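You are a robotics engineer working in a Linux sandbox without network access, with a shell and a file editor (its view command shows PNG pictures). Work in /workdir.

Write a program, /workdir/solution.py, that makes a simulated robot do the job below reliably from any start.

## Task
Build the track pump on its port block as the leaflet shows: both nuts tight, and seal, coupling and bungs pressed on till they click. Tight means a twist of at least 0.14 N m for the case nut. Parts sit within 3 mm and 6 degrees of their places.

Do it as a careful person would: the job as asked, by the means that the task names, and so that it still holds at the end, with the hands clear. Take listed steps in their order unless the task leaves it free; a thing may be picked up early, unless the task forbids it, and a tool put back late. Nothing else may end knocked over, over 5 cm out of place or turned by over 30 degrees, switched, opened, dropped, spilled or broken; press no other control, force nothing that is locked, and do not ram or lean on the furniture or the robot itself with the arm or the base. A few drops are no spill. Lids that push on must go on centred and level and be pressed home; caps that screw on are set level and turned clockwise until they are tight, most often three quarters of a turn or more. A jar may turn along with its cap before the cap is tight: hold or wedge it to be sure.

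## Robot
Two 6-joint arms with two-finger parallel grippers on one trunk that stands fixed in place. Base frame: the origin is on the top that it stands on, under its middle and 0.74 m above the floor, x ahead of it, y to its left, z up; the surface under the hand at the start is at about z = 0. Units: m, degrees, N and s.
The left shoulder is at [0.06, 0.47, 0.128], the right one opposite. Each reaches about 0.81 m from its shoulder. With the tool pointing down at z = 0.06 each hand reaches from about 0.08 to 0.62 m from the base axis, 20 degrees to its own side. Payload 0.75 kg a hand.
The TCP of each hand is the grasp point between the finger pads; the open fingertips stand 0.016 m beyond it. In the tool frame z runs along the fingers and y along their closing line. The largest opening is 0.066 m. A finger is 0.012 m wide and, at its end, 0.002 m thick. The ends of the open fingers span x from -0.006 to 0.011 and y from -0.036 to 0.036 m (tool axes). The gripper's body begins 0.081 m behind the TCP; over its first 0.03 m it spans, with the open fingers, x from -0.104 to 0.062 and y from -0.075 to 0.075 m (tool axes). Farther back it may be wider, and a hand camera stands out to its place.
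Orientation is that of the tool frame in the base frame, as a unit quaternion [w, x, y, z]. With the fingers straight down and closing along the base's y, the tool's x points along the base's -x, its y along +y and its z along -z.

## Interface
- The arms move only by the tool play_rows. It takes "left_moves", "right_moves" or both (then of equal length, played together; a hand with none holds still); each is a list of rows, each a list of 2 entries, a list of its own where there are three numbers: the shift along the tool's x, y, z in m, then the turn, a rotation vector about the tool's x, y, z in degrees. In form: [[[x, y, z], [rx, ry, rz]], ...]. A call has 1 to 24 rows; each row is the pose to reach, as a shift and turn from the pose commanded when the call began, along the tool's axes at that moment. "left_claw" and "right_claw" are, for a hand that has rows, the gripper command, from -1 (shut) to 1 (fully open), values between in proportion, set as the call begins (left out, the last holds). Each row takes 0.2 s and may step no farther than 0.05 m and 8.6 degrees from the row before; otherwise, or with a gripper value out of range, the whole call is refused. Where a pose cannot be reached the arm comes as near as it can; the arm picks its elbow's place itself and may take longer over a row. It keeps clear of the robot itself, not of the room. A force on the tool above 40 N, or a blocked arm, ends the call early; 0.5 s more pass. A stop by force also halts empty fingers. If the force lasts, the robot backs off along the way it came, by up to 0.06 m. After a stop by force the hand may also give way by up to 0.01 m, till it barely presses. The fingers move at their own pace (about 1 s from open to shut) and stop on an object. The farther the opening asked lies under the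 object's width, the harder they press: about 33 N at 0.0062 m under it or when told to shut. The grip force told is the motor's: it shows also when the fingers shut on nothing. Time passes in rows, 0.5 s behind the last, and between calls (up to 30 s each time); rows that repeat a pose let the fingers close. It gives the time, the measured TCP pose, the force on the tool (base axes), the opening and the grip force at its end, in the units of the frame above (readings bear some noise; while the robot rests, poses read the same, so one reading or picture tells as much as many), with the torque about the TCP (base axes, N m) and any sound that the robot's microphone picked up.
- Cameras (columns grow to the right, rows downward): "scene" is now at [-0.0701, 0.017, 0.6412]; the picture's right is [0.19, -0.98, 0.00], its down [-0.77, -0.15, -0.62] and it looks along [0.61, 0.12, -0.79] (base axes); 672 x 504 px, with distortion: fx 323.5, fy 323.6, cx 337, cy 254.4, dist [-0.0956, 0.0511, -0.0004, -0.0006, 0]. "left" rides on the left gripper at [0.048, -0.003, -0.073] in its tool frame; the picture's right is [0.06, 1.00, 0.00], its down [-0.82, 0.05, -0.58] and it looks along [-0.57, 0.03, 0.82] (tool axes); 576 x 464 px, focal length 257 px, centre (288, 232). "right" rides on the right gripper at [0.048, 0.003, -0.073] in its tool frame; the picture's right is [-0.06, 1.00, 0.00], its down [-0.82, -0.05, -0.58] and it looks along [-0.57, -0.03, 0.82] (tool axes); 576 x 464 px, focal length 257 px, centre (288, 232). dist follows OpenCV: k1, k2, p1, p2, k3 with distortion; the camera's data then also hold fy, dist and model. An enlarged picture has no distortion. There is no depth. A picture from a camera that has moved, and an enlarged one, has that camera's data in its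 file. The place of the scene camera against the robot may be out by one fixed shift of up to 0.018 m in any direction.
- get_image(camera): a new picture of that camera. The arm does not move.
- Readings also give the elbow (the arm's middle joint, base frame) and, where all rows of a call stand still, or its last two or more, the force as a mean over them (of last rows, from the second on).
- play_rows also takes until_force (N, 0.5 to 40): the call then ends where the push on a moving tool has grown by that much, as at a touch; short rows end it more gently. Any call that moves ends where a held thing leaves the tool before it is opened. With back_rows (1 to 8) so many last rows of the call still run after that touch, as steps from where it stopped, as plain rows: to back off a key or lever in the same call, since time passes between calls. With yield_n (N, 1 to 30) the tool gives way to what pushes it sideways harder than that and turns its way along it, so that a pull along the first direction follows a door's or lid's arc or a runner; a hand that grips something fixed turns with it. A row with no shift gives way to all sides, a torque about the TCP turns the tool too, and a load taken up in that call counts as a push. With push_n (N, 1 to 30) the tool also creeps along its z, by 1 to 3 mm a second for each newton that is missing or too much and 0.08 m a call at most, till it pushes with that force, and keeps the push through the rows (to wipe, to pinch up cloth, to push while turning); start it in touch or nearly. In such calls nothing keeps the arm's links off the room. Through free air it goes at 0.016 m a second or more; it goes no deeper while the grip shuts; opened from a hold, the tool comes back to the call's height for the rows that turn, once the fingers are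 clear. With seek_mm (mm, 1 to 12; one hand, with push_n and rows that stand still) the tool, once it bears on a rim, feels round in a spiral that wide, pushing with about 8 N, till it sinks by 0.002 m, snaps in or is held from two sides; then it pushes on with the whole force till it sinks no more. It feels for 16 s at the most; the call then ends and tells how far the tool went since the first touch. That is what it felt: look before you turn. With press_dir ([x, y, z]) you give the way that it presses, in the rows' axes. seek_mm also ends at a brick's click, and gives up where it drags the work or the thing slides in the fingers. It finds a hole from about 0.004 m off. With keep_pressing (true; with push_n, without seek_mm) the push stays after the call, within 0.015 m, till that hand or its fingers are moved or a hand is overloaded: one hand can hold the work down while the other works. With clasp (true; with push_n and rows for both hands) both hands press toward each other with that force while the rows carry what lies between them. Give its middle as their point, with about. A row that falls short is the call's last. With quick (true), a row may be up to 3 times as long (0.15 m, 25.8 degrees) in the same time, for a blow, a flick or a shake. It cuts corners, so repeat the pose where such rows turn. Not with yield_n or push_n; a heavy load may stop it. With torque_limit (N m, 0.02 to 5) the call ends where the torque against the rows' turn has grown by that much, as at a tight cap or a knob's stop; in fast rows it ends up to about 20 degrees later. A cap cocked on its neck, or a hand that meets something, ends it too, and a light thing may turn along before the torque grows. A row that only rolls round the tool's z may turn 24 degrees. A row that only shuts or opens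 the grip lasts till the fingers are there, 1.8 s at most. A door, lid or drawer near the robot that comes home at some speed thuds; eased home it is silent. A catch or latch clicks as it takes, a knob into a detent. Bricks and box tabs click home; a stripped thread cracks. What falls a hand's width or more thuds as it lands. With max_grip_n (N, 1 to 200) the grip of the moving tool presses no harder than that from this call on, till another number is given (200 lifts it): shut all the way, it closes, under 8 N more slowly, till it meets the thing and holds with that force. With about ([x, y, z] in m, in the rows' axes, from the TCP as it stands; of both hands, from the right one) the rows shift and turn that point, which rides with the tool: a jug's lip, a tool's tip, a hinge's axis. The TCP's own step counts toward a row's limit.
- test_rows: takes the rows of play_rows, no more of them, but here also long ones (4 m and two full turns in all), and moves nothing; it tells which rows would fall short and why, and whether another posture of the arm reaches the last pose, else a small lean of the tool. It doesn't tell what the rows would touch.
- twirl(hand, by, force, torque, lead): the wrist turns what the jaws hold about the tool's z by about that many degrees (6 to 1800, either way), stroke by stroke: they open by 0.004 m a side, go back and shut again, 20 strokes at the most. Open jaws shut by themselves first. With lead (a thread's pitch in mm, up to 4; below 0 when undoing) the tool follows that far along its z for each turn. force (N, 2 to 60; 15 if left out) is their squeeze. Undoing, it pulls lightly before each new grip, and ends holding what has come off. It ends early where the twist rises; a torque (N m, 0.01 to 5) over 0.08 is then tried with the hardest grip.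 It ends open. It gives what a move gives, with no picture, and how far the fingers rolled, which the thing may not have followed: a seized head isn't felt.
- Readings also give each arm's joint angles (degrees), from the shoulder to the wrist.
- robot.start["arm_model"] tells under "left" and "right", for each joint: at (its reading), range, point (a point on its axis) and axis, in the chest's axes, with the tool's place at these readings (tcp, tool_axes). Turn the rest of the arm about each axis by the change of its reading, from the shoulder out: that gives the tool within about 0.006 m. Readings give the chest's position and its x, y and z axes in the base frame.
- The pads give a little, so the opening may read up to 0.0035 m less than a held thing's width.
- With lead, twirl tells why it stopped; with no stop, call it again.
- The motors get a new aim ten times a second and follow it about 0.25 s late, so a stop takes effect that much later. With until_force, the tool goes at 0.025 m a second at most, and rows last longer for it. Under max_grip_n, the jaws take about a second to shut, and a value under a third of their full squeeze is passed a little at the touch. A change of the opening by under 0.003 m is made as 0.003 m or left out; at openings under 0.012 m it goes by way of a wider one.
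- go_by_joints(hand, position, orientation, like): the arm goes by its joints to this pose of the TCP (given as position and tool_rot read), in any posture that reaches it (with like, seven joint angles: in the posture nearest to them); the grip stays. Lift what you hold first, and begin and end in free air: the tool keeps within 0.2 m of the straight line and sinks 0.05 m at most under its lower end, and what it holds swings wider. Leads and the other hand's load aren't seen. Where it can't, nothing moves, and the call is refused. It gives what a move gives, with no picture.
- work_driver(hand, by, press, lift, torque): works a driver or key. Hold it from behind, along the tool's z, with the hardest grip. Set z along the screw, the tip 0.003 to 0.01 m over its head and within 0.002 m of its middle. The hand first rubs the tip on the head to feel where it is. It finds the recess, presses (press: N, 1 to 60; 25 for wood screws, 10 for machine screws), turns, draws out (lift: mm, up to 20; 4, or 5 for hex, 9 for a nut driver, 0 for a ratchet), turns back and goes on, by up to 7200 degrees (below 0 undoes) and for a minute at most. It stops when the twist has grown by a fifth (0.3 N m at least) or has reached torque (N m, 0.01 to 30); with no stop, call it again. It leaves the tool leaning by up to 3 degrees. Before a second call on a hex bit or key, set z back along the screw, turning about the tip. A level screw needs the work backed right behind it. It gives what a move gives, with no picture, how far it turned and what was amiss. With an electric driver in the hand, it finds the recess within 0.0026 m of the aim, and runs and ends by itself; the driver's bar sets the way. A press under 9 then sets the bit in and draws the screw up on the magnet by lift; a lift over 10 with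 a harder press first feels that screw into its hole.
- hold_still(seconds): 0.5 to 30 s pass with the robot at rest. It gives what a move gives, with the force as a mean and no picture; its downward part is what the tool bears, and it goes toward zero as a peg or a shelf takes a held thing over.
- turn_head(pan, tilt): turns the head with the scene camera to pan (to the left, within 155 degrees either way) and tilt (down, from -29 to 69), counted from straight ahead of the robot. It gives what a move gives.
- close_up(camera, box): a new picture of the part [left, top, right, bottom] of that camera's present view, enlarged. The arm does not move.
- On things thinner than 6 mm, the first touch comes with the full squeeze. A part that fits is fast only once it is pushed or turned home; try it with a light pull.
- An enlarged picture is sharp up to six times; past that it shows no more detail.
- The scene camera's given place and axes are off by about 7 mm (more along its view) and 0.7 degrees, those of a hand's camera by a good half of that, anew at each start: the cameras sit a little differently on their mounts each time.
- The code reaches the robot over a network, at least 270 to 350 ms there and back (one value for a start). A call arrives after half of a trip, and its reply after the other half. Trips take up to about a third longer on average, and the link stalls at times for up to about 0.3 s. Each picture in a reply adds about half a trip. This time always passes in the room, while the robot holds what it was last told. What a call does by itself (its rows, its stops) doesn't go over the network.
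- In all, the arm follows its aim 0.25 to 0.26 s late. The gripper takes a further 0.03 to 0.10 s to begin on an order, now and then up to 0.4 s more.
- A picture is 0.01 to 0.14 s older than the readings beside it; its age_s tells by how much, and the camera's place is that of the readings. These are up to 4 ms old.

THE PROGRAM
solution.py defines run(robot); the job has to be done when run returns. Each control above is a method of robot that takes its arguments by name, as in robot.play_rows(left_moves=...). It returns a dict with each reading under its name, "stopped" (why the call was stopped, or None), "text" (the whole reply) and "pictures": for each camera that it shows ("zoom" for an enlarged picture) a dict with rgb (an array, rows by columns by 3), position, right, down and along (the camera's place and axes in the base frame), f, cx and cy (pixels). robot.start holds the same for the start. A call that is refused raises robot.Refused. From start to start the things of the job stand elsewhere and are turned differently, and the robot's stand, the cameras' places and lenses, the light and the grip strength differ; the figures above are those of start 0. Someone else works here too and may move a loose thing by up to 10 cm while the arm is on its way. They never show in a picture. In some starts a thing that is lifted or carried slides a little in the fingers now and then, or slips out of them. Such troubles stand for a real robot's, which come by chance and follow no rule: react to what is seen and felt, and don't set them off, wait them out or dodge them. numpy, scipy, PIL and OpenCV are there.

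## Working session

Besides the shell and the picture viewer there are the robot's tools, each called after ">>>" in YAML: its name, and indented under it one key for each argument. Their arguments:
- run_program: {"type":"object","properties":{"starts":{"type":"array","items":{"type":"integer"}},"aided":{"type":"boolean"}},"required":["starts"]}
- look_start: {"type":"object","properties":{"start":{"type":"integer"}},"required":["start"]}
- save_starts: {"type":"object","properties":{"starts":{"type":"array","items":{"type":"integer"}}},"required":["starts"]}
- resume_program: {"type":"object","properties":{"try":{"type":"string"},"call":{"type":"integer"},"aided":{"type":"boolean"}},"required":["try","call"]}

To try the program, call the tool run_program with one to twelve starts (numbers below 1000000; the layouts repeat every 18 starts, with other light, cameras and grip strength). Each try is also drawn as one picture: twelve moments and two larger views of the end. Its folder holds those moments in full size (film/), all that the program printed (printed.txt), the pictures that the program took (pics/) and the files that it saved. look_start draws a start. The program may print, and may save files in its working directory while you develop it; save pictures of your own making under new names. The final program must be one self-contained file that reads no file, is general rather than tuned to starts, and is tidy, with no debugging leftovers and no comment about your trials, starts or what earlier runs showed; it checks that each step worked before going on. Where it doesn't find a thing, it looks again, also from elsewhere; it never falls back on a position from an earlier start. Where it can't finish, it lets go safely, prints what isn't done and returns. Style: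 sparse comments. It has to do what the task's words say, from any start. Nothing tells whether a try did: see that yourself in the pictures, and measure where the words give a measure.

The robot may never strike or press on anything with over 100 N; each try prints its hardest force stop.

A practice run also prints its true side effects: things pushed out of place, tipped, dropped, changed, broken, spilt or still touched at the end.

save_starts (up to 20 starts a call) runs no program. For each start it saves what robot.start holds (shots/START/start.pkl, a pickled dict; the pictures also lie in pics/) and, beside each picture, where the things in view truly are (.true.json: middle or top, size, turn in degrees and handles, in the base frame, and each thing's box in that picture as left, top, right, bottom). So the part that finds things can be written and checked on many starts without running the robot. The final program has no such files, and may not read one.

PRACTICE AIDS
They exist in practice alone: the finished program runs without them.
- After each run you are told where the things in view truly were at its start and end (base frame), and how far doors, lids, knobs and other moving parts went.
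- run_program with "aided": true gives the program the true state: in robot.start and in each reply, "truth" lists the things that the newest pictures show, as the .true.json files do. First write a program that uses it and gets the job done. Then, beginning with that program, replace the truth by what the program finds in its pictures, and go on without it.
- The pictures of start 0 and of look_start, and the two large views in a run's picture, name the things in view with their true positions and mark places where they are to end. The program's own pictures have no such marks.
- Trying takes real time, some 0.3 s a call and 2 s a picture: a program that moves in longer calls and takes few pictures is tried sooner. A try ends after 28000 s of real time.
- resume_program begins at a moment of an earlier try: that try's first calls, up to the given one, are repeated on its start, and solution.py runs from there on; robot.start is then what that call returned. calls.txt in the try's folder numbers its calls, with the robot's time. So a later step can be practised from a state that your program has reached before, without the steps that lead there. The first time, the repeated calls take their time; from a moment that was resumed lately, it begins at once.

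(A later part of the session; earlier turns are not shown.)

```bash
cd /workdir && cat src/i_hands.py
```

```text
# ---------------------------------------------------------------- grasps

FINGERTIP = np.array([2.3, 0.0, 16.0])
# For each part: its width in the fingers, how far below its top the fingertips reach, and its weight in newtons.
GRIPS = {PLATE: (58, 4, 0), BARREL: (58, 20, 5), PISTON: (12, 10, 0), SHAFT: (15, 20, 2), BEARING: (56, 9, 2),
         CASE: (42, 16, 4), NUT: (13, 5, 0), SEAL: (30, 8, 0), COUPLING: (34, 22, 0), BUNG: (24, 11, 0)}
BALANCED_SHAFT = 58
LEANS = (0, 5, 10, -10, 15, 20, -20, 25, 30, -30, 40, -40, 50)
SIDE_LEANS = (50, -50, 60, -60, 70, -70)
CROSS_LEANS = (90, 75, 105, 60, 120, 45, 135, 130, 140)


def hand_turn(azimuth, lean):
    return rot_z(azimuth) @ rot_y(-lean) @ DOWN


def lowest_tip(tool):
    """The point of the shut fingers' ends that touches a level face first."""
    return FINGERTIP - [np.clip(tool[2, 0] * 100, -5, 5), 0, 0]


def grasp(part, azimuth, lean, deeper=0):
    """The tool's pose in the frame of the part that it holds."""
    width, depth, _ = GRIPS[part.shape]
    depth = deeper + (BALANCED_SHAFT if part.shape is SHAFT and part.lies else depth)
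    pad = min(depth, 10) / 2
    height = part.shape.height - depth + pad * np.cos(np.radians(lean)) + 5 * abs(np.sin(np.radians(lean)))
    grip = pose(UP * height, hand_turn(azimuth, lean)) @ pose(UP * pad - FINGERTIP * [part.shape is not NUT, 1, 1])
    tool = part.pose @ grip
    lowest = apply(tool, lowest_tip(tool))[2] - abs(tool[2, 1]) * (width / 2 + 3)
    return inverse(part.pose) @ raised(tool, max(0, part.corners[:, 2].min() + 1 - lowest))


def posture_cost(arm, tool, rise, weight=0):
    joints, lifted = arm.calibration.joints(tool), arm.calibration.joints(raised(tool, rise))
    margin = min(joint_margin(joints), joint_margin(lifted))
    if margin < 0:
        return np.inf
    stretch = 0.3 * max(0, 55 + 3 * weight - lifted[2]) + 1.5 * max(0, 31 - min(joints[2], lifted[2]))
    return 0.5 * max(0, 12 - margin) + stretch + (abs(joints[5]) + abs(joints[3])) / 60


def crowding(arm, tool, opening, obstacles):
    points = hand_points(tool, opening)
    room = min(clearance(points, obstacles, 8.0), link_clearance(arm, arm.calibration.joints(tool), obstacles),
               points[:, 2].min() + 7)
    return 1.5 * (8 - room) + 6 * max(0, 2 - room)


def best_opening(arm, tool, width, obstacles):
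    """The cost of taking a part of this width, and the opening for it."""
    openings = {gap: min(width + gap, FULL_OPENING) for gap in (14, 7)}
    return min((crowding(arm, tool, opening, obstacles) + (14 - gap) / 2, opening) for gap, opening in openings.items())


Plan = collections.namedtuple("Plan", "cost part arm grip opening goal", defaults=[None] * 5)


def plan_grasp(part, goal, rise, arms, leans, obstacles, keyed=False, best=Plan(np.inf)):
    """The best arm and grasp that suit both the part's place and its goal, which it may reach turned unless keyed."""
    width, _, weight = GRIPS[part.shape]
    azimuths = range(30, 360, 60) if part.shape is NUT and not part.lies else range(0, 360, 15)

    @functools.cache
    def crowding_at_goal(arm, azimuth, lean, turned):
        return crowding(arm, goal @ pose(R=rot_z(turned - azimuth)) @ grasp(part, azimuth, lean), width + 4, obstacles)

    for lean, arm in itertools.product(leans, arms):
        base = abs(lean) / 4 + norm(part.place - SHOULDER[arm.side]) / 400
        if base >= best.cost:
            continue
        grips = {azimuth: grasp(part, azimuth, lean) for azimuth in azimuths}
        starts = sorted((base + posture_cost(arm, part.pose @ grip, 25, weight), azimuth) for azimuth, grip in grips.items()
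                        if abs((part.pose @ grip)[2, 1]) < 0.15)
        if not starts:
            continue
        first = starts[0][1]
        ends = sorted((posture_cost(arm, goal @ pose(R=rot_z(turned - first)) @ grips[first], rise), turned)
                      for turned in range(0, 360, 15))
        for cost, azimuth in starts:
            if cost + ends[0][0] >= best.cost:
                break
            crowded, opening = best_opening(arm, part.pose @ grips[azimuth], width, obstacles)
            cost += crowded
            for more, turned in ends:
                if cost + more < best.cost and not (keyed and abs(wrap(turned - azimuth, part.shape.period)) > 1):
                    total = cost + more + crowding_at_goal(arm, first, lean, turned)
                    if total < best.cost:
                        best = Plan(total, part, arm, grips[azimuth], opening, goal @ pose(R=rot_z(turned - azimuth)))
    return best


def plan_carry(part, goals, arm, obstacles, best):
    """The best plan to take a fallen part across its axis, and to lay it down at one of the goals, whose y is level."""
    width, _, weight = GRIPS[part.shape]
    depths = {PISTON: (16, 0, 30), SHAFT: (18, 0, 36)}.get(part.shape, (0,))
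    for lean, way, deeper, azimuth in itertools.product(CROSS_LEANS, (1, -1), depths, range(0, 360, 15)):
        grip = grasp(part, azimuth, way * lean, deeper)
        tool = part.pose @ grip
        cost = 20 + abs(lean - 90) / 8 + 40 * abs(tool[2, 1]) + posture_cost(arm, tool, 25, weight)
        if abs(tool[2, 1]) < 0.3 and tool[2, 2] < 0 and cost < best.cost:
            crowded, opening = best_opening(arm, tool, width, obstacles)
            for goal in [goal @ pose(R=rot_z(90 - 90 * way - azimuth)) for goal in goals]:
                total = cost + crowded + posture_cost(arm, goal @ grip, 25, weight)
                total += total < best.cost and crowding(arm, goal @ grip, width + 7, obstacles)
                if total < best.cost:
                    best = Plan(total, part, arm, grip, opening, goal)
    return best


def hinge_of(case):
    """The lowest point of a fallen case's mouth, with y along the rim."""
    R = rot_z(bearing(case.pose[:3, 2]))
    return pose(case.place + R @ rot_y(tilt_of(case.pose)) @ [37, 0, 0], R)


def swing(part, tool, share):
    """Tool poses that tip the case up about the rim of its mouth; the tool itself turns by a share of the angle."""
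    hinge, pad = hinge_of(part), apply(tool, FINGERTIP - UP * 5)
    tips = [[hinge @ pose(R=rot_y(-turn)) @ inverse(hinge) for turn in (angle, angle * share)]
            for angle in np.linspace(0, tilt_of(part.pose), 10)]
    return [pose(apply(tip, pad) - apply(turn, pad)) @ turn @ tool for tip, turn in tips]


def plan_swing(part, arms, obstacles):
    """The best plan to swing a lying part up, and the share of the turn that the tool takes."""
    width, _, weight = GRIPS[part.shape]
    best, best_share = Plan(np.inf), 0
    for share, lean, arm, azimuth in itertools.product((0.5, 0.25, 0), SIDE_LEANS, arms, range(0, 360, 5)):
        grip = grasp(part, azimuth, lean)
        if abs((part.pose @ grip)[2, 1]) < 0.045:
            path = swing(part, part.pose @ grip, share)[::3]
            cost = sum(posture_cost(arm, tool, 25, weight) for tool in path) / 2 + 4 * (0.5 - share)
            if cost < best.cost:
                cost += sum(crowding(arm, tool, width + 12, obstacles) for tool in path)
                if cost < best.cost:
                    best, best_share = Plan(cost, part, arm, grip, width + 12), share
    return best, best_share


def plan_shove(part, arms, obstacles):
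    """The best arm, with its first and last pose, to push a part toward free and handy room; an upturned case is pushed over."""
    upturned = part.shape is CASE and tilt_of(part.pose) > 115
    aim = np.r_[part.middle[:2], part.corners[:, 2].min() + 2]
    if part.shape is CASE:
        aim = apply(part.pose, UP * (14 if upturned else 92))
    skin, length = apply(part.pose, part.shape.skin[::2]) + UP * 3, 0.5 * part.shape.extent + 18
    best, best_cost = None, 150
    for way in spokes(12):
        room = np.mean([clearance(skin + way * length * share, obstacles, 15.0) for share in (0.3, 0.6, 1.0)])
        handy = min(abs(norm((aim + way * length - SHOULDER[arm.side])[:2]) - 380) for arm in arms)
        base = 15 - room + 8 * max(0, -room) + handy / 5 + 30 * upturned * (abs(way @ part.pose[:3, 0]) + way @ part.pose[:3, 2])
        for lean, azimuth, arm in itertools.product((0, 20, -20, 35, -35), range(0, 360, 45), arms):
            tool = pose(aim, hand_turn(azimuth, lean))
            tool = tool @ pose(-lowest_tip(tool))
            if base + abs(lean) / 5 + posture_cost(arm, tool, 25) < best_cost:
                points = hand_points(tool, 0)[::2]
                back = next((back for back in range(8, 90, 3) if part.gap(points - way * back, 6.0) >= 6), 90)
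                path = [shifted(tool, way * (step - back)) for step in np.linspace(0, length + 6, 3)]
                cost = base + abs(lean) / 5 + back / 5 + max(posture_cost(arm, T, 25) for T in path)
                cost += cost < best_cost and max(crowding(arm, T, 0, obstacles) for T in path)
                best, best_cost = ((arm, path[0], path[-1]), cost) if cost < best_cost else (best, best_cost)
    return best


def at_height(T, z):
    return raised(T, z - T[2, 3])


class Hold:
    """A part in the fingers; grip is its pose in the tool's frame."""

    def __init__(self, arm, part):
        grip = inverse(arm.tool) @ part.pose
        self.arm, self.shape, self.opening = arm, part.shape, arm.opening
        self.grip = pose(grip[:3, 3] * [1, 0, 1], rot_onto(grip[:3, 2], grip[:3, 2] * [1, 0, 1]) @ grip[:3, :3])

    @property
    def thing(self):
        return Thing(self.shape, self.arm.tool @ self.grip)

    @property
    def lost(self):
        return not -3.5 < self.arm.opening - GRIPS[self.shape][0] < 2.5

    def check(self):
        if self.lost:
            raise Trouble("the %s is not in the fingers" % self.shape.name)

    def tool_for(self, T):
        return T @ inverse(self.grip)

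    def look(self):
        """Measures how the part sits in the fingers."""
        view = self.arm.look(self.thing.corners, 14)
        tool = self.arm.calibration.tool(view.joints)
        start, frame = tool @ self.grip, tool @ pose(FINGERTIP - UP * 4, rot_onto(UP, -self.grip[:3, 2]))
        keyed, scale = self.shape.period > 0, view.pixels_per_mm(frame[:3, 3])
        spread = [0.2, 3, 3 if keyed else 0.5, 2, 0.5, 2]
        fit = Fit(view, self.shape, start, frame, spread, 0.3 * scale)
        for turn, shift, step in ((6, 3, 0.5), (21, 8, 1.0)):
            if fit.support < 0.7:
                starts = [twisted(start, frame, np.r_[0, swing, spin, 0, 0, 0])
                          for swing in span(turn, turn / 7 + 1) for spin in span(2 * shift * keyed, 4 * step)]
                twists = grid([0], [0], [0], span(shift, step), span(1, step), span(shift * 1.3, step * 1.5))
                found, _ = search(view, self.shape, starts, frame, twists, step)
                other = Fit(view, self.shape, found, frame, spread, 1.2 * step * scale)
                fit = other if other.support > max(fit.support + 0.08 * step, 0.55) else fit
        self.grip = inverse(tool) @ fit.pose
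        return fit

    def has_slid(self):
        grip = self.grip
        slid = self.look().support > 0.55 and norm(self.grip[:3, 3] - grip[:3, 3]) > 1.2
        self.grip = self.grip if slid else grip
        return slid

    def settle(self, T):
        self.arm.settle(self.tool_for(T), self.grip[:3, 3])
        self.check()

    def lower(self, T, most):
        left = self.arm.lower(self.tool_for(T), self.grip[:3, 3], most)
        self.check()
        return left
```

```bash
cd /workdir && cat src/h_finding.py
```

```text
# ---------------------------------------------------------------- finding things

TABLE = np.array([[-70.0, 800.0], [-700.0, 700.0]])
LEAST_MERIT = 0.12

# Colours against the mat's: least and most brightness, redness, blueness, tolerance.
MAT = (-9, 9, 0, 0, 0.10)
PALE = (-0.05, 9, 0.19, 0.16, 0.12)
GREY = (-9, 9, 0.17, 0.14, 0.12)
DARK = (-9, -0.1, 0.18, 0.19, 0.12)
STEEL = (-9, -0.1, 0.13, 0.08, 0.09)
BLUE = (-9, 0.2, 0.06, 0.23, 0.08)
BRASS = (-9, 9, 0.30, -0.48, 0.26)
BROWN = (-9, 9, 0.66, -0.03, 0.2)
RED = (-9, 9, 1.25, 0.14, 0.5)
WOOD = (-9, 9, 0.37, -0.07, 0.11)
COLOURS = {PLATE: BRASS, PISTON: BRASS, BEARING: DARK, COUPLING: DARK, SEAL: BROWN, BUNG: RED}


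def plan_view(views, area, scale=1.3):
    """Joins pictures from one place into one that looks straight down, with so many pixels to a millimetre."""
    eye, size = views[0].eye, np.int32((area[:, 1] - area[:, 0]) * scale)
    cy, cx = (area[:, 1] - eye[:2]) * scale
    lens = np.array([[0, -1, -(cx - 0.5) / eye[2] / scale], [-1, 0, -(cy - 0.5) / eye[2] / scale], [0, 0, -1 / eye[2] / scale]])
    rgb = np.zeros((*size, 3), np.uint8)
    for view in views:
        rays = view.pose[:3, :3] @ [[1, 0, -view.centre[0]], [0, 1, -view.centre[1]], [0, 0, view.focal]]
        cv2.warpPerspective(view.rgb, lens @ rays, rgb.shape[1::-1], rgb, borderMode=cv2.BORDER_TRANSPARENT)
    return View(dict(rgb=rgb, f=eye[2] * scale, cx=cx, cy=cy, position=eye / 1000, right=[0, -1, 0], down=[-1, 0, 0], along=-UP))


def tones(image):
    """Brightness, redness and blueness against those of the mat."""
    r, g, b = np.moveaxis(np.log(image + 10), -1, 0)
    tone = np.stack([np.log(image.max(-1) + 10), r - g, b - g], axis=-1)
    some = tone[::4, ::4][image[::4, ::4].any(-1)]
    greyness = some[:, 1:].max(1)
    mat = np.median(some[greyness <= np.percentile(greyness, 20)], axis=0)
    return tone - np.median(some[np.abs(some - mat)[:, 1:].max(1) < 0.09], axis=0)


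def likeness(tone, colour):
    least, most, red, blue, tolerance = colour
    near = np.clip(1.5 - np.hypot(tone[..., 1] - red, tone[..., 2] - blue) / tolerance, 0, 1)
    return np.float32(near * np.clip(np.minimum(tone[..., 0] - least, most - tone[..., 0]) * 5 + 0.5, 0, 1))


def patch(x, y, z):
    return grid(np.arange(x[0], x[1] + 0.1, 1.5), np.arange(y[0], y[1] + 0.1, 1.5), [z])


def ring(inner, outer, z):
    points = grid(span(outer, 0.7), span(outer, 0.7), [z])
    radius = np.hypot(points[:, 0], points[:, 1])
    return points[(radius >= inner) & (radius <= outer)]


def both_sides(points):
    return np.vstack([points, points * [-1, -1, 1]])


def beside(x, y, z):
    return np.vstack([patch(x, y, z), patch(x, y, z) * [1, -1, 1]])


def around(places, radius):
    return np.vstack([ring(0, radius, 0) + place for place in places])


class Stance:
    """A way for a shape to rest; it is known by level patches that have or lack a colour."""

    def __init__(self, shape, has, lacks, turns=(0,), cell=1.0, rest=np.eye(4)):
        self.shape, self.turns, self.cell, self.rest = shape, turns, cell, rest
        self.marks = [(colour, points, True) for colour, points in has] + [(colour, points, False) for colour, points in lacks]
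        self.turn_doubt = shape.period / 2 if len(turns) == 1 else turns.step


def lying(shape, radius):
    """The pose of a round part on its side, with its top toward x and its middle over the origin."""
    return pose([-shape.height / 2, 0, radius], rot_y(90) @ rot_z(90))


class Lying(Stance):
    """A part of one colour on its side, rolled by one of the given angles; its outline tells which way it points."""

    def __init__(self, shape, radius, colour, rolls=(0,)):
        length = (-0.35 * shape.height, 0.35 * shape.height)
        super().__init__(shape, [(colour, patch(length, (-0.5 * radius, 0.5 * radius), radius))],
                         [(colour, beside(length, (1.8 * radius, 1.8 * radius + 4), radius))],
                         range(0, 180, 4), shape.extent / 60 + 1, lying(shape, radius))
        self.colour, self.rolls, self.turn_doubt = colour, rolls, 600 / shape.extent


BLOCK_STANCE = Stance(BLOCK, [(BLUE, np.vstack([patch((-68, -36), (-30, 30), 28), both_sides(patch((14, 38), (40, 66), 28))])),
                              (DARK, both_sides(patch((-24, 24), (84, 96), 5)))],
                      [(BLUE, np.vstack([patch((54, 70), (-66, 66), 28), patch((-112, -96), (-66, 66), 28)]))], range(0, 360, 4), 3)
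FIXTURES = [
    Stance(LEAFLET, [(PALE, patch((0, 6), (-195, 195), 5)), (MAT, patch((-14, -7), (-195, 195), 0))],
           [(PALE, np.vstack([patch((0, 12), y, 5) for y in ((-235, -215), (215, 235))]))], range(-90, 90, 2), 4),
    Stance(RACK, [(PALE, patch((-41, 41), (-85, 85), 22)), (PALE, both_sides(patch((-38, 38), (90, 100), 5)))],
           [(PALE, both_sides(patch((47, 56), (-100, 100), 11))), (PALE, both_sides(patch((-40, 40), (106, 114), 3)))], range(0, 180, 3), 2),
    Stance(SPANNER, [(WOOD, both_sides(patch((10, 24), (-54, 54), 5)))],
           [(WOOD, both_sides(patch((30, 38), (-54, 54), 3))), (WOOD, patch((-3, 3), (-70, 70), 20))], range(0, 180, 6), 2),
    Stance(PLATE_REST, [(WOOD, np.vstack([both_sides(patch((25, 35), (-28, 28), 5))]))],
           [(WOOD, both_sides(patch((-35, 35), (34, 42), 3))), (MAT, patch((-35, 35), (-28, 28), 5))], range(0, 180, 10), 2),
]
STANCES = [
    Stance(CASE, [(PALE, ring(16, 20, 101)), (PALE, both_sides(patch((36, 47), (-13, 13), 81))), (PALE, both_sides(patch((60, 64), (-5, 5), 81)))],
           [(PALE, around([[54, 0, 81], [-54, 0, 81], [0, 0, 95]], 3))], range(0, 180, 4), 2),
    Stance(BARREL, [(PALE, np.vstack([ring(9, 12, 42), ring(26, 27.5, 42)]))],
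           [(PALE, around(BORES + UP * 42, 4)), (PALE, ring(0, 5, 42))], range(0, 51, 6), 1.5),
    Stance(PLATE, [(BRASS, ring(23, 27, 22)), (BRASS, ring(10, 15, 22))], [(BRASS, ring(33, 37, 20))], rest=pose(UP * 16)),
    Stance(PLATE, [(BRASS, ring(23, 27, 6)), (BRASS, ring(10, 15, 6))], [(BRASS, ring(33, 37, 4)), (WOOD, ring(34, 38, 0))]),
    Stance(SHAFT, [(PALE, ring(0, 4, 148)), (STEEL, ring(0, 4, 105)), (STEEL, ring(0, 4, 75)), (PALE, ring(12, 18, 40))], [],
           rest=pose(UP * 5)),
    Stance(BEARING, [(DARK, ring(11, 26, 12))], [(DARK, ring(33, 37, 6))], cell=1.5),
    Stance(COUPLING, [(DARK, ring(0, 15, 20)), (DARK, ring(0, 13, 3))], [(DARK, ring(26, 30, 14))], cell=1.5),
    Stance(BUNG, [(RED, ring(0, 10, 24))], [(RED, ring(17, 20, 20))]),
    Stance(SEAL, [(BROWN, ring(9, 14, 11))], [(BROWN, ring(19, 22, 8))]),
    Stance(PISTON, [(BRASS, ring(0, 4, 42))], [(BRASS, ring(10, 12, 39))]),
    Stance(PISTON, [(BRASS, patch((15, 19), (-4, 4), 9))], [(BRASS, ring(10, 12, 7) + [17, 0, 0]), (MAT, patch((-17, 10), (-3, 3), 10))],
           range(0, 360, 10), rest=lying(PISTON, 6)),
    Stance(NUT, [(PALE, ring(4.8, 6.3, 6))], [(PALE, ring(0, 2.5, 6)), (PALE, ring(10.5, 12.5, 4))]),
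]
FALLEN_STANCES = [
    Lying(CASE, 37, GREY, (-24, -8, 8, 24)), Lying(BARREL, 29, GREY), Lying(SHAFT, 7.5, GREY),
    Lying(COUPLING, 17, DARK, (0, 30, 60, 90)), Lying(BUNG, 12, RED),
]


def spline_contrast(view, T):
    """The splines at the shaft's top are darker than the stretch below them."""
    T = T @ pose(R=rot_z(bearing(apply(inverse(T), view.eye))))
    plain, splined = [apply(T, grid([0], span(4, 1), range(z, z + 10))) for z in (108, 130)]
    contrast = view.colours(plain).mean() / max(view.colours(splined).mean(), 1)
    return np.clip(contrast, 0.8, 1.5) if view.shows(np.vstack([plain, splined])).mean() > 0.9 else 1.1


def is_doubted(thing, doubted):
    return any(other.shape is thing.shape and norm(other.top - thing.top) < 10
               and angle_between(other.pose[:3, 2], thing.pose[:3, 2]) < 12 for other in doubted)


class Finder:
    """Finds things in pictures from one place: on an area of the table, or on top of a base that stands there."""

    def __init__(self, views, area, known, base=None):
        self.area, self.level, self.view = area, 0.0, plan_view(views, area + [-60, 60])
        if base:
            corners = apply(base.pose, base.shape.solids[0].corners)
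            self.area, self.level = np.c_[corners.min(0), corners.max(0)][:2], corners[:, 2].max()
        self.view.blockers = views[0].blockers + list(known)
        self.view.blockers += [Thing(PISTON_ROOM, thing.pose) for thing in known if thing.shape in FILLED_BARREL[1:]]
        self.likeness = functools.cache(functools.partial(likeness, tones(self.view.image)))

    def candidates(self, stance, count):
        """Free places at which the stance's colours match best, with their scores."""
        xs, ys = [np.arange(low, high, stance.cell) for low, high in self.area]
        places = np.stack([*np.meshgrid(xs, ys, indexing="ij"), np.full((len(xs), len(ys)), self.level)], axis=-1)
        layers = [sample(cv2.GaussianBlur(self.likeness(colour), (0, 0), 0.5 * stance.cell),
                         self.view.project(places + UP * points[0, 2])) for colour, points, _ in stance.marks]
        best, best_turn = np.zeros((2, len(xs), len(ys)), np.float32)
        for turn in stance.turns:
            score = 1.0
            for layer, (_, points, has) in zip(layers, stance.marks):
                cells = np.round((points @ rot_z(turn).T)[:, :2] / stance.cell).astype(int)
                reach = np.abs(cells).max(0)
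                kernel = np.zeros(2 * reach + 1, np.float32)
                np.add.at(kernel, tuple((cells + reach).T), 1 / len(cells))
                share = cv2.filter2D(layer, -1, kernel, borderType=cv2.BORDER_CONSTANT)
                score = score * (share if has else 1 - share)
            best, best_turn = np.maximum(best, score), np.where(score > best, turn, best_turn)
        found = []
        for _ in range(count + 40):
            cell = np.unravel_index(best.argmax(), best.shape)
            if best[cell] < 0.08 or len(found) == count:
                break
            T = pose(places[cell], rot_z(best_turn[cell]))
            in_sight = self.view.shows(apply(T, stance.marks[0][1][::7] + UP * 3)).mean() > 0.4
            if in_sight and self.is_free(Thing(stance.shape, T @ stance.rest)):
                found.append((float(best[cell]), T @ stance.rest))
            cv2.circle(best, (int(cell[1]), int(cell[0])), int(max(stance.shape.radius * 0.8, 9) / stance.cell), 0, -1)
        return found

    def is_free(self, thing):
        """Whether it takes neither the room of a known thing nor, in the picture, the top of one of its kind."""
        skin = apply(thing.pose, thing.shape.skin[::2])
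        upper = np.linspace(thing.place, thing.top, 12)[3:-3] if thing.lies else skin[skin[:, 2] >= skin[:, 2].mean()]
        tops = [self.view.project(other.top) for other in self.view.blockers if other.shape is thing.shape]
        apart = 1.5 * thing.shape.radius * self.view.pixels_per_mm(thing.top)
        return clearance(upper, self.view.blockers, 5) > -3 and all(norm(top - self.view.project(thing.top)) > apart for top in tops)

    def match_outline(self, stance, T):
        """How well a lying part's outline near this pose can cover its colour, and where; once for each way round."""
        middle = apply(T, UP * stance.shape.height / 2)
        pixel, scale = self.view.project(middle), self.view.pixels_per_mm(middle)
        half, slack = int(1.2 * stance.shape.extent * scale) + 6, int(0.3 * stance.shape.extent * scale)
        window = cv2.getRectSubPix(self.likeness(stance.colour), (2 * (half + slack) + 1,) * 2, pixel.tolist())
        matches = []
        for turn, roll in itertools.product(range(0, 360, 5), stance.rolls):
            turned = twisted(T, pose(middle), np.r_[0, 0, turn, 0, 0, 0]) @ pose(R=rot_z(roll))
            inside = np.zeros((2 * half + 1,) * 2, np.float32)
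            for solid in stance.shape.solids:
                corners = self.view.project(apply(turned, solid.corners)) - pixel + half
                cv2.fillConvexPoly(inside, cv2.convexHull(np.int32(corners * 16)), 1, shift=4)
            rim = cv2.dilate(inside, np.ones((11, 11))) - inside
            within, outside = [cv2.matchTemplate(window, mask / mask.sum(), cv2.TM_CCORR) for mask in (inside, rim)]
            _, score, _, shift = cv2.minMaxLoc(within * (1 - outside))
            matches.append((score, pose(self.view.on_level(pixel + shift - slack, middle[2]) - middle) @ turned))
        matches.sort(key=lambda match: -match[0])
        return [matches[0], next(match for match in matches if match[1][:3, 2] @ matches[0][1][:3, 2] < 0)]

    def examine(self, stance, T):
        """How well the edges match near this pose, and where."""
        shape, half = stance.shape, stance.turn_doubt
        frame = pose(apply(T @ inverse(stance.rest), stance.marks[0][1].mean(0)))
        starts = [twisted(T, frame, np.r_[0, 0, turn, 0, 0, 0]) for turn in span(half, min(half / 3, 8) or 1)]
        found, score = search(self.view, shape, starts, frame, grid([0], [0], [0], span(4, 0.8), span(4, 0.8), [0]), 0.8)
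        fit = Fit(self.view, shape, found, frame, [0.1, 0.1, 5 if half else 0.01, 3, 3, 0.1], 2.0)
        if shape is SHAFT and isinstance(stance, Lying):
            score *= spline_contrast(self.view, fit.pose)
        return score * fit.support, fit.pose

    def bare_picture(self):
        """The picture, with the known parts blacked out."""
        rgb = np.maximum(self.view.rgb, 1)
        for part in [thing for thing in self.view.blockers if thing.shape in PARTS + FILLED_BARREL]:
            hull = cv2.convexHull(np.int32(self.view.project(part.corners)))
            cv2.polylines(cv2.fillConvexPoly(rgb, hull, 0), [hull], True, 0, 7)
        return rgb

    def arrivals(self, earlier, shape):
        """Places where something like this part has turned up since an earlier bare picture; the likeliest first."""
        bare, colour = self.bare_picture(), self.likeness(COLOURS.get(shape, GREY))
        now, then = [np.log(cv2.GaussianBlur(np.float32(rgb), (0, 0), 1.0) + 20) for rgb in (bare, earlier)]
        change = np.maximum(now - cv2.dilate(then, np.ones((3, 3))), cv2.erode(then, np.ones((3, 3))) - now).max(-1)
        new = np.uint8((change > 0.14) & (self.likeness(MAT) + self.likeness(WOOD) < 0.8) & bare.any(-1))
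        for operation, size in ((cv2.MORPH_OPEN, 2), (cv2.MORPH_CLOSE, 9), (cv2.MORPH_OPEN, 5)):
            new = cv2.morphologyEx(new, operation, np.ones((size, size)))
        _, labels, _, pixels = cv2.connectedComponentsWithStats(new)
        area, coloured, uncovered = [np.bincount(labels.ravel(), weights.ravel()) + 1 for weights in (new, colour, ~earlier.any(-1))]
        doubt = np.abs(np.log(area / 2 / shape.radius / (shape.radius + shape.height))) + 0.1 * area / coloured + uncovered / area
        places = [self.resting_place(pixels[k], shape) for k in np.argsort(doubt) if doubt[k] < 2.5]
        return [place for place in places if place[2] < 100 and np.all((self.area[:, 0] < place[:2]) & (place[:2] < self.area[:, 1]))]

    def resting_place(self, pixel, shape):
        """Where the middle of a part that is seen at this pixel meets the table or a known thing."""
        half = min(shape.radius, shape.height / 2, 37)
        places = [self.view.on_level(pixel, z) for z in np.arange(half, 200, 2)[::-1]]
        return next((place for place in places if clearance(place[None] - UP * half, self.view.blockers, 5) < 1), places[-1])

    def fixture(self, stance):
        found = [Thing(stance.shape, T) for _, T in self.candidates(stance, 1)]
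        self.view.blockers += found
        return found

    def parts(self, stances, count, doubted):
        """The best finds, but for those that a closer look has not borne out."""
        options = []
        for stance in stances:
            matches = self.candidates(stance, count + 4)
            if isinstance(stance, Lying):
                matches = [match for _, T in matches for match in self.match_outline(stance, T)]
            for colour_match, T in matches:
                edge_match, T = self.examine(stance, T)
                thing = Thing(stance.shape, T)
                if not is_doubted(thing, doubted):
                    options.append((colour_match * edge_match, thing))
        found = []
        for merit, thing in sorted(options, key=lambda option: -option[0]):
            if merit > LEAST_MERIT and len(found) < count and self.is_free(thing):
                found.append(thing)
                self.view.blockers.append(thing)
        return found


# ---------------------------------------------------------------- parts that may have tumbled

REVERSIBLE = (BEARING, SEAL, NUT)
Find = collections.namedtuple("Find", "merit support thing")
NO_FIND = Find(0, 0, None)


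def attitudes(shape):
    for tilt in range(0, 91 if shape in REVERSIBLE else 181, 15):
        azimuths = np.linspace(0, 360, max(round(24 * np.sin(np.radians(tilt))), 1), endpoint=False)
        for azimuth, roll in itertools.product(azimuths, np.arange(0, max(shape.period - 1, 1), 20)):
            yield rot_z(azimuth) @ rot_y(tilt) @ rot_z(roll - azimuth)


def rough_poses(views, shape, middle, step):
    """Poses near the middle where the edges of all pictures agree most: the best of all, and the best of each tilt."""
    offsets, shifts, found = grid(*[span(10 * step, step)] * 3), grid(*[range(-12, 13)] * 2), []
    cells = [step * view.pixels_per_mm(middle) for view in views]
    spots = [(view.project(middle + offsets) - view.project(middle))[None, :, ::-1] / cell + 12 for view, cell in zip(views, cells)]
    for R in attitudes(shape):
        thing, total = Thing(shape, pose(middle, R) @ pose(-UP * shape.height / 2)), np.zeros(len(offsets))
        for view, cell, spot in zip(views, cells, spots):
            trace = Trace(view, thing, 2 + len(shape.solids) // 2)
            if len(trace.points) >= 8:
                scores = (trace.scores(shifts[None] * cell, 0.6 * cell) - 0.3) * len(trace.points)
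                total += sample(np.pad(np.float32(scores.reshape(25, 25)), 1, constant_values=-99), spot + 1)[0]
        found.append((total.max(), shifted(thing.pose, offsets[total.argmax()])))
    found = [(round(tilt_of(T)), T) for _, T in sorted(found, key=lambda option: -option[0])]
    tilts = [tilt for tilt, _ in found]
    return [T for rank, (tilt, T) in enumerate(found) if rank < 12 or tilts[:rank].count(tilt) < (1 if tilt % 90 else 5)]


def crossing(eyes, points):
    """Where the lines of sight through the points meet."""
    across = [np.eye(3) * 1.001 - np.outer(unit(point - eye), unit(point - eye)) for eye, point in zip(eyes, points)]
    return np.linalg.solve(sum(across), sum(matrix @ point for matrix, point in zip(across, points)))


def at_rest(thing, eye, obstacles):
    """The pose squared up and moved along the line of sight onto its support, where that takes little."""
    axis, sight = thing.pose[:3, 2], (eye - thing.middle) / (eye - thing.middle)[2]
    square = rot_z(bearing(axis)) @ rot_y(round(tilt_of(thing.pose) / 90) * 90) @ UP
    squared = twisted(thing.pose, pose(thing.middle), np.r_[rot_vector(rot_onto(axis, square)), 0, 0, 0])
    for T in [squared] * (angle_between(axis, square) < 10) + [thing.pose]:
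        skin = apply(T, thing.shape.skin)
        rises = span(3.5, 0.5)
        free = [clearance(skin + sight * rise, obstacles, 1.0) > -0.3 for rise in rises]
        if skin[:, 2].min() < 5:
            return shifted(T, -sight * skin[:, 2].min())
        if any(free) and not free[0]:
            return shifted(T, sight * rises[free.index(True)])
    return thing.pose


def fit_freely(views, shape, T, step, obstacles):
    """Refines a rough pose; its merit goes by the length of matching edge."""
    thing = Thing(shape, T)
    for reach, turn in ((2.0, 8), (1.2, 4), (0.8, 0.2)):
        fits = []
        for view in views:
            frame = pose(thing.middle, rot_onto(UP, thing.middle - view.eye))
            fits.append(Fit(view, shape, thing.pose, frame, [turn, turn, turn, 2 * step, 2 * step, 0.1],
                            reach * step * view.pixels_per_mm(thing.middle)))
            thing.pose = fits[-1].pose
        if turn > 1:
            middles = [Thing(shape, fit.pose).middle for fit in fits]
            thing.pose = shifted(thing.pose, crossing([view.eye for view in views], middles) - thing.middle)
        if turn == 4:
            thing.pose = at_rest(thing, np.mean([view.eye for view in views], axis=0), obstacles)
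    counts, supports = np.array([(fit.count, fit.support) for fit in fits]).T
    weight = 1.15 if tilt_of(thing.pose) < 1 else 1.0
    if shape is SHAFT:
        weight *= np.mean([spline_contrast(view, thing.pose) for view in views])
    if not shape.period:
        thing.pose = thing.pose @ pose(R=rot_z(bearing(thing.pose[2, :2])))
    return Find(weight * counts @ (supports - 0.4), counts @ supports / (counts.sum() + 10), thing)


def find_freely(views, shape, middle, obstacles):
    """The best find for a part that lies any way up near this place."""
    step = max(shape.extent / 25, 1.0)
    obstacles = [thing for thing in obstacles if thing.gap(middle[None], 200) < 200]
    for view in views:
        view.any_way_up = True
        view.blockers += [thing for thing in obstacles if thing.gap(middle[None], 100) > shape.extent / 2]
    starts, finds = rough_poses(views, shape, middle, step), []
    for view in views:
        view.blockers += obstacles
    for _ in range(3):
        finds += [fit_freely(views, shape, T, step, obstacles) for T in starts]
        finds = [find for find in finds if find.thing.middle[2] > 0 and clearance(find.thing.middle[None], obstacles, 5) > -1]
        finds.sort(key=lambda find: -find.merit)
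        starts = [find.thing.pose for find in finds[:4]]
        starts += [T @ pose(UP * shape.height, rot_y(180)) for T in starts[:2] if shape not in REVERSIBLE]
    return finds[0] if finds else NO_FIND
```

```bash
cd /workdir && cat src/f_arm.py src/g_room.py; cat tools/build.py tools/tr.sh
```

```text
# ---------------------------------------------------------------- moving an arm

class Trouble(Exception):
    """A step did not work out."""


FULL_OPENING = 66.0
JOINT_LOW = np.array([-170.0, -75, 19, -165, 8, -168])
JOINT_HIGH = np.array([170.0, 66, 168, 165, 121, 168])
SWAYING = np.array([True, False, False, True, False, True])
JOINT_STIFFNESS = np.radians([80.0, 250, 235, 45, 110, 45])


def joint_margin(joints):
    return -90.0 if joints is None else float(np.minimum(joints - JOINT_LOW, JOINT_HIGH - joints).min())


def sag(joints):
    return np.array([0, 0.75 + np.sin(np.radians(joints[1] + 11.2)), 0.42, 0, 0, 0])


def friction(joints):
    return np.array([0.13, 0.5 + 0.55 * abs(np.sin(np.radians(joints[1] + 11.2))), 0.52, 0.25, 0.2, 0.18])


class Camera:
    def __init__(self, robot, name):
        picture = robot.start["pictures"][name]
        self.robot, self.name = robot, name
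        self.size = np.array(picture["rgb"].shape[1::-1])
        self.focal, self.centre = picture["f"], np.array([picture["cx"], picture["cy"]])
        self.bend = picture.get("dist", [0, 0])

    def pixels(self, camera_pose, points):
        local = apply(inverse(camera_pose), points)
        flat = local[:, :2] / np.maximum(local[:, 2:], 1.0)
        r2 = np.minimum((flat ** 2).sum(1, keepdims=True), 2.0)
        return flat * (1 + self.bend[0] * r2 + self.bend[1] * r2 ** 2) * self.focal + self.centre

    def whole(self):
        return View(self.robot.get_image(camera=self.name)["pictures"][self.name])

    def zoom(self, middle, half):
        middle = np.clip(middle, half, self.size - half)
        area = [int(round(v)) for v in (*(middle - half), *(middle + half))]
        return View(self.robot.close_up(camera=self.name, box=area)["pictures"]["zoom"])

    def enlarged(self, camera_pose, points, border):
        pixels = np.clip(self.pixels(camera_pose, points), 0, self.size)
        low, high = pixels.min(0) - border, pixels.max(0) + border
        return self.zoom((low + high) / 2, self.size / 2 * np.clip(((high - low) / self.size).max(), 1 / 6, 0.98))

    def tiles(self, camera_pose, area, times):
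        """A wide picture, then enlarged ones that cover an area of the table."""
        pixels = np.clip(self.pixels(camera_pose, grid(*[np.linspace(*ends, 9) for ends in area], [0])), 0, self.size)
        half = self.size / 2 / times
        middles = [np.linspace(low + h, high - h, int((high - low) / h / 2.01) + 1)
                   for low, high, h in zip(pixels.min(0), pixels.max(0), half)]
        return [self.zoom(self.size / 2, self.size * 0.49)] + [self.zoom(middle, half * 1.06) for middle in grid(*middles)]


class Arm:
    """Poses are true ones; joints are as the motors read them; the aim is what the motors are told."""

    def __init__(self, robot, side, sounds):
        self.robot, self.side, self.sounds = robot, side, sounds
        self.camera, self.calibration = Camera(robot, side), Calibration(side)
        self.trims, self.bias = np.zeros((2, 6)), np.zeros(6)
        self.load, self.push = 0.0, 0.0
        self.read(robot.start)
        self.aim = self.joints - sag(self.joints)

    def read(self, reply):
        w, x, y, z = reply[self.side + "_tool_rot"]
        told = pose(np.array(reply[self.side + "_position"]) * 1000, Rotation.from_quat([x, y, z, w]).as_matrix())
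        self.joints, self.angles = solve_joints(self.side, told), list(reply[self.side + "_joint angles"])
        if self.joints is None:
            self.joints = np.delete(self.angles, 2) * JOINT_SIGN[self.side]
        self.opening = reply[self.side + "_width"] * 1000
        self.twist = reply[self.side + "_moment"][2]
        self.sounds.append(str(reply.get("heard")))
        self.stopped = reply.get("stopped") or ("out of reach" if "out of reach" in reply.get("text", "") else None)

    @property
    def tool(self):
        return self.calibration.tool(self.joints)

    @property
    def clicked(self):
        """A pop is a click undone."""
        heard = " ".join(self.sounds)
        return heard.count("snap") + heard.count("click") > heard.count("pop")

    def look(self, points=None, border=10):
        if points is None:
            return self.placed(self.camera.whole())
        return self.placed(self.camera.enlarged(self.calibration.camera(self.joints), points, border))

    def scan(self, area):
        return [self.placed(view) for view in self.camera.tiles(self.calibration.camera(self.joints), area, 2)]

    def placed(self, view):
        view.joints = solve_joints(self.side, view.told @ inverse(CAMERA_MOUNT[self.side]))
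        view.joints = self.joints if view.joints is None else view.joints
        view.pose = self.calibration.camera(view.joints)
        view.blockers = fingers_at(self.calibration.tool(view.joints), self.opening)
        return view

    def play(self, aims, opening=None, **options):
        """Returns False if the robot did not go through all rows."""
        if opening is not None:
            options[self.side + "_claw"] = float(np.clip(opening / FULL_OPENING * 2 - 1, -1, 1))
        for first in range(0, len(aims), 24):
            back = inverse(forward(self.side, self.aim))
            steps = [back @ forward(self.side, aim) for aim in aims[first:first + 24]]
            options[self.side + "_moves"] = [[(T[:3, 3] / 1000).tolist(), rot_vector(T[:3, :3]).tolist()] for T in steps]
            self.read(self.robot.play_rows(**options))
            self.aim = aims[first:first + 24][-1]
            if self.stopped:
                self.take_up(self.joints + self.lead(self.joints, np.zeros(6)))
                return False
        return True

    def rows_between(self, start, end, pace):
        """Joint positions from start to end, at most pace apart at the TCP."""
        for count in itertools.count(1):
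            path = np.linspace(start, end, count + 1)
            poses = [forward(self.side, joints) for joints in path]
            steps = [inverse(a) @ b for a, b in zip(poses, poses[1:])]
            if all(norm(T[:3, 3]) <= pace and np.trace(T[:3, :3]) > 2.98 for T in steps):
                return list(path[1:])

    def motion(self, joints, point):
        """The shift of a point of the tool for one degree of each joint."""
        J = jacobian(self.side, joints + self.calibration.offsets)
        return J[:3] + np.radians(np.cross(J[3:].T, self.calibration.tool(joints)[:3, :3] @ point).T)

    def lead(self, joints, step, force=np.zeros(3), point=np.zeros(3)):
        """How far the aim must lie from joints that arrive by this step and exert this force."""
        way = np.clip(step / 0.15, -1, 1)
        lead = way * friction(joints) - sag(joints) + (self.trims[0] * (1 + way) + self.trims[1] * (1 - way)) / 2
        if self.load or force.any():
            lead += np.degrees(self.motion(joints, point).T @ (force + UP * self.load)) / 1000 / JOINT_STIFFNESS
        return lead + self.bias * (1 - np.abs(way))

    def follow(self, waypoints, pace=30.0, hold=0, learning=0.3):
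        aims, path = [self.aim], [self.joints]
        for joints in waypoints:
            near = len(path) > 1 and 0 < np.abs(joints - path[-1]).max() < 3
            step = (joints - path[-2 if near else -1])
            step = np.where((np.abs(step) < 0.4) & SWAYING, 0, step)
            aims += self.rows_between(aims[-1], joints + self.lead(joints, step), pace)
            path.append(joints)
        done = self.play(aims[1:] + aims[-1:] * hold)
        if done:
            miss = np.clip(path[-1] - self.joints, -1, 1)
            self.trims += learning * miss * [step > 0.5, step < -0.5]
            self.bias = np.clip(self.bias + learning * miss, -0.25, 0.25) * SWAYING * (step == 0)
        return done

    def joints_for(self, tool):
        joints = self.calibration.joints(tool)
        if joint_margin(joints) < -5:
            raise Trouble("the %s arm cannot reach there" % self.side)
        return joints

    def line_to(self, tool, point, pace):
        """Joint positions along a straight line; the shoulder sticks in small moves, so elbow and wrist make them."""
        count = int(norm(tool[:3, 3] - self.tool[:3, 3]) / pace) + 1
        path = [self.joints_for(blend(self.tool, tool, k / count)) for k in range(1, count + 1)]
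        if max(abs(joints[1] - self.joints[1]) for joints in path) < 0.5:
            motion = self.motion(path[-1], point)
            elbow, wrist = np.clip(np.linalg.lstsq(motion[:, [2, 4]], -motion[:, 1], rcond=None)[0], -3, 3)
            path = [joints + np.array([0, 1, elbow, 0, wrist, 0]) * (self.joints[1] - joints[1]) for joints in path]
        return path

    def slide(self, tool, point=np.zeros(3), pace=8.0, hold=1, learning=0.0):
        return self.follow(self.line_to(tool, point, pace), 45, hold, learning)

    def miss(self, tool, point):
        return apply(self.tool, point) - apply(tool, point)

    def settle(self, tool, point, tolerance=0.8, tries=3):
        """Comes down onto a pose in sweeps, since the joints stick in small steps."""
        for attempt in range(tries):
            self.slide(raised(tool, 11), point, 6, int(attempt == 0), 0.6 * (attempt == 0))
            self.slide(tool, point, 5, 1, 0.6)
            miss = self.miss(tool, point)
            if norm(miss[:2]) < tolerance * (1 + 0.3 * attempt) and abs(miss[2]) < 2:
                break

    def press(self, tool, point, force, pace=5.0):
        """Goes straight down toward a pose, and bears with about this force on what stops a point of the tool there."""
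        path = self.line_to(tool, point, pace)
        aim = path[-1] + self.lead(path[-1], (path[-1] - self.joints) * ~SWAYING, -UP * force, point)
        start = self.aim - self.joints
        aims = [self.aim]
        for k, joints in enumerate(path):
            share = min((k + 1) / min(len(path), 2), 1)
            aims += self.rows_between(aims[-1], joints + start * (1 - share) + (aim - path[-1]) * share, 7)
        return self.play(aims[1:] + aims[-1:])

    def lower(self, tool, point, most, to_click=False):
        """Goes down to a pose, pushing harder wherever it sticks; returns the height that is left."""
        force, stride, miss = 0, 6, self.miss(tool, point)
        self.push = 0
        while force <= most and miss[2] > (-5 if to_click else 1) and not (to_click and self.clicked):
            self.push = force
            through = self.press(raised(tool, max(miss[2] - stride, -1.5)), point, force)
            before, miss = miss, self.miss(tool, point)
            way = before[2] - miss[2]
            if not through or norm(miss[:2]) > 4.5:
                break
            if way < 0.4 * stride:
                force, stride = force + 4, 4
            elif way > 0.75 * stride:
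                force, stride = max(force - 4 * (way > stride + 2), 0), min(2 * stride, 12 if force < 8 else 8)
        return miss[2]

    def above(self, tool, height):
        """The pose raised by this height, or by as much as the arm reaches."""
        poses = [raised(tool, rise) for rise in np.linspace(height, 0, 20)]
        return next((T for T in poses if joint_margin(self.calibration.joints(T)) > 0), tool)

    def ease_off(self):
        self.press(self.tool, np.zeros(3), 0)

    def roll(self, by, force=0, **options):
        """Turns the last joint alone, while the others rest or bear down with this force."""
        rest = self.joints + self.lead(self.joints, np.zeros(6), -UP * force) - self.bias
        return self.play([rest + np.eye(6)[5] * turn for turn in np.linspace(0, by, int(abs(by) / 23) + 2)], **options)

    def set_opening(self, opening, rows=3):
        self.play([self.aim] * rows, opening)

    def take_up(self, joints):
        """Sets the motors' aim outright; at the start and after a stop it is not known exactly."""
        T = forward(self.side, joints)
        x, y, z, w = Rotation.from_matrix(T[:3, :3]).as_quat().tolist()
        self.aim = joints
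        for _ in range(3):
            with contextlib.suppress(self.robot.Refused):
                self.read(self.robot.go_by_joints(hand=self.side, position=(T[:3, 3] / 1000).tolist(),
                                                  orientation=[w, x, y, z], like=self.angles))
            if not self.stopped:
                break


# ---------------------------------------------------------------- keeping clear

POST = Shape("camera post", [drum(56, 0, 20), Solid(spokes(12) * 44, spokes(12) * 30 + [-140, 0, 560])])
ARM_FOOT = Shape("arm foot", [drum(112, 0, 25), drum(62, 0, 150), box((-200, 0), (-55, 55), (0, 75))])


def hand_points(tool, opening):
    return np.vstack([apply(tool, PALM.skin)] + [apply(f.pose, f.shape.skin) for f in fingers_at(tool, opening)])


def clearance(points, obstacles, limit):
    low, high = points.min(0) - limit, points.max(0) + limit
    near = [thing for thing in obstacles if np.all(thing.place - thing.shape.extent < high)
            and np.all(thing.place + thing.shape.extent > low)]
    return min([limit] + [thing.gap(points, limit) for thing in near])


def link_clearance(arm, joints, obstacles):
    q = joints + arm.calibration.offsets
    elbow = SHOULDER[arm.side] + rot_z(q[0]) @ rot_y(q[1]) @ UPPER_ARM
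    wrist = apply(arm.calibration.tool(joints), [0, 0, -HAND])
    spine = np.vstack([np.linspace(SHOULDER[arm.side], elbow, 12)[5:], np.linspace(elbow, wrist, 16)])
    return min(clearance(spine, obstacles, 80.0), spine[:, 2].min()) - 40


def in_stairs(start, end):
    """Stretched out, the friction of shoulder and elbow together passes for a large force; so they move in turn."""
    bend = min(end[2], 72) - start[2]
    lift = min(start[1] - end[1], 0.7 * bend + 3)
    if bend < 1 or lift < 1:
        return [end]
    lifted = start + [0, -lift, 0, 0, min(lift, JOINT_HIGH[4] - start[4]), 0]
    return [lifted] * 3 + [lifted + [0, 0, bend, 0, -bend, 0]] * 2 + [end]


def route(arm, goal, obstacles, opening, load=None, gently=False):
    """Joint positions that lead over everything to the goal; load is the held thing, placed in the tool's frame."""
    points = hand_points(np.eye(4), opening)[::3]
    if load is not None:
        points = np.vstack([points, apply(load.pose, load.shape.skin[::2])])

    def room_at(joints):
        moved = apply(arm.calibration.tool(joints), points)
        return min(clearance(moved, obstacles, 25.0), moved[:, 2].min(), link_clearance(arm, joints, obstacles))

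    def over(joints, height):
        tool = arm.calibration.tool(joints)
        rise = max(height - apply(tool, points)[:, 2].min(), 0)
        inward = unit((SHOULDER[arm.side] - tool[:3, 3]) * [1, 1, 0])
        steps = []
        for share in (0.33, 0.67, 1.0):
            place = tool[:3, 3] + UP * rise * share
            options = (arm.calibration.joints(pose(place + inward * max(k - 10, 0) * 10, rot(np.cross(UP, inward) * min(k, 10) * 3)
                                                   @ tool[:3, :3])) for k in range(50))
            steps.append(next((q for q in options if joint_margin(q) > min(10, joint_margin(joints) - 1)
                               and q[2] > min(50, joints[2] + 6 * share * (rise > 0) - 1)), joints))
        return steps

    ends = [(end, arm.calibration.tool(end)[:3, 3], room_at(end)) for end in (arm.joints, goal)]
    best, best_room = None, -np.inf
    for height in (0, 70, 105, 140, 175, 215, 260):
        waypoints = [arm.joints] + over(arm.joints, height) + over(goal, height)[::-1] + [goal]
        waypoints = [b for a, b in zip([np.inf] + waypoints, waypoints) if np.abs(b - a).max() > 1e-3]
        if gently:
            waypoints = waypoints[:1] + [q for a, b in zip(waypoints, waypoints[1:]) for q in in_stairs(a, b)]
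        spare = np.inf
        for joints in (q for a, b in zip(waypoints, waypoints[1:]) for q in arm.rows_between(a, b, 20.0)):
            place = arm.calibration.tool(joints)[:3, 3]
            wanted = min([18.0] + [room - 2 + 0.15 * norm(place - end) for _, end, room in ends])
            spare = min(spare, room_at(joints) - wanted)
            if spare < best_room:
                break
        if spare > best_room:
            best, best_room = waypoints[1:] or [goal], spare
        if spare >= 0:
            break
    if best_room < -8:
        raise Trouble("no free way for the %s arm" % arm.side)
    return best
import sys,glob,base64,zlib
src=''.join(open(f).read() for f in sorted(glob.glob('/workdir/src/[a-z]_*.py')))
if len(sys.argv)>1:
    src=src.replace('\ndef run(robot):','\ndef final_run(robot):')
    st=base64.b64encode(zlib.compress(open(sys.argv[2],'rb').read())).decode() if len(sys.argv)>2 else ''
    src+=open('/workdir/tools/harness.py').read()+'\nSTATE=%r\n'%st+open('/workdir/exp/common.py').read()+open(sys.argv[1]).read()
open('/workdir/solution.py','w').write(src);compile(src,'solution.py','exec');print(len(src.split('\n')),'lines')
#!/bin/bash
# tr.sh RUN FROM TO : trace lines between two call numbers
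awk -v a=$2 -v b=$3 '{n=substr($1,2)+0; if(n>=a&&n<=b) print}' /workdir/runs/$1*/trace.txt | grep -v checkpoint | sed -E 's/^\[([0-9]+) [0-9]+s\]/\1/; s/ +/ /g; s/\[ /[/g; s/ \]/]/g; s/(\.[0-9])[0-9]+/\1/g' | cut -c1-${4:-170}
```

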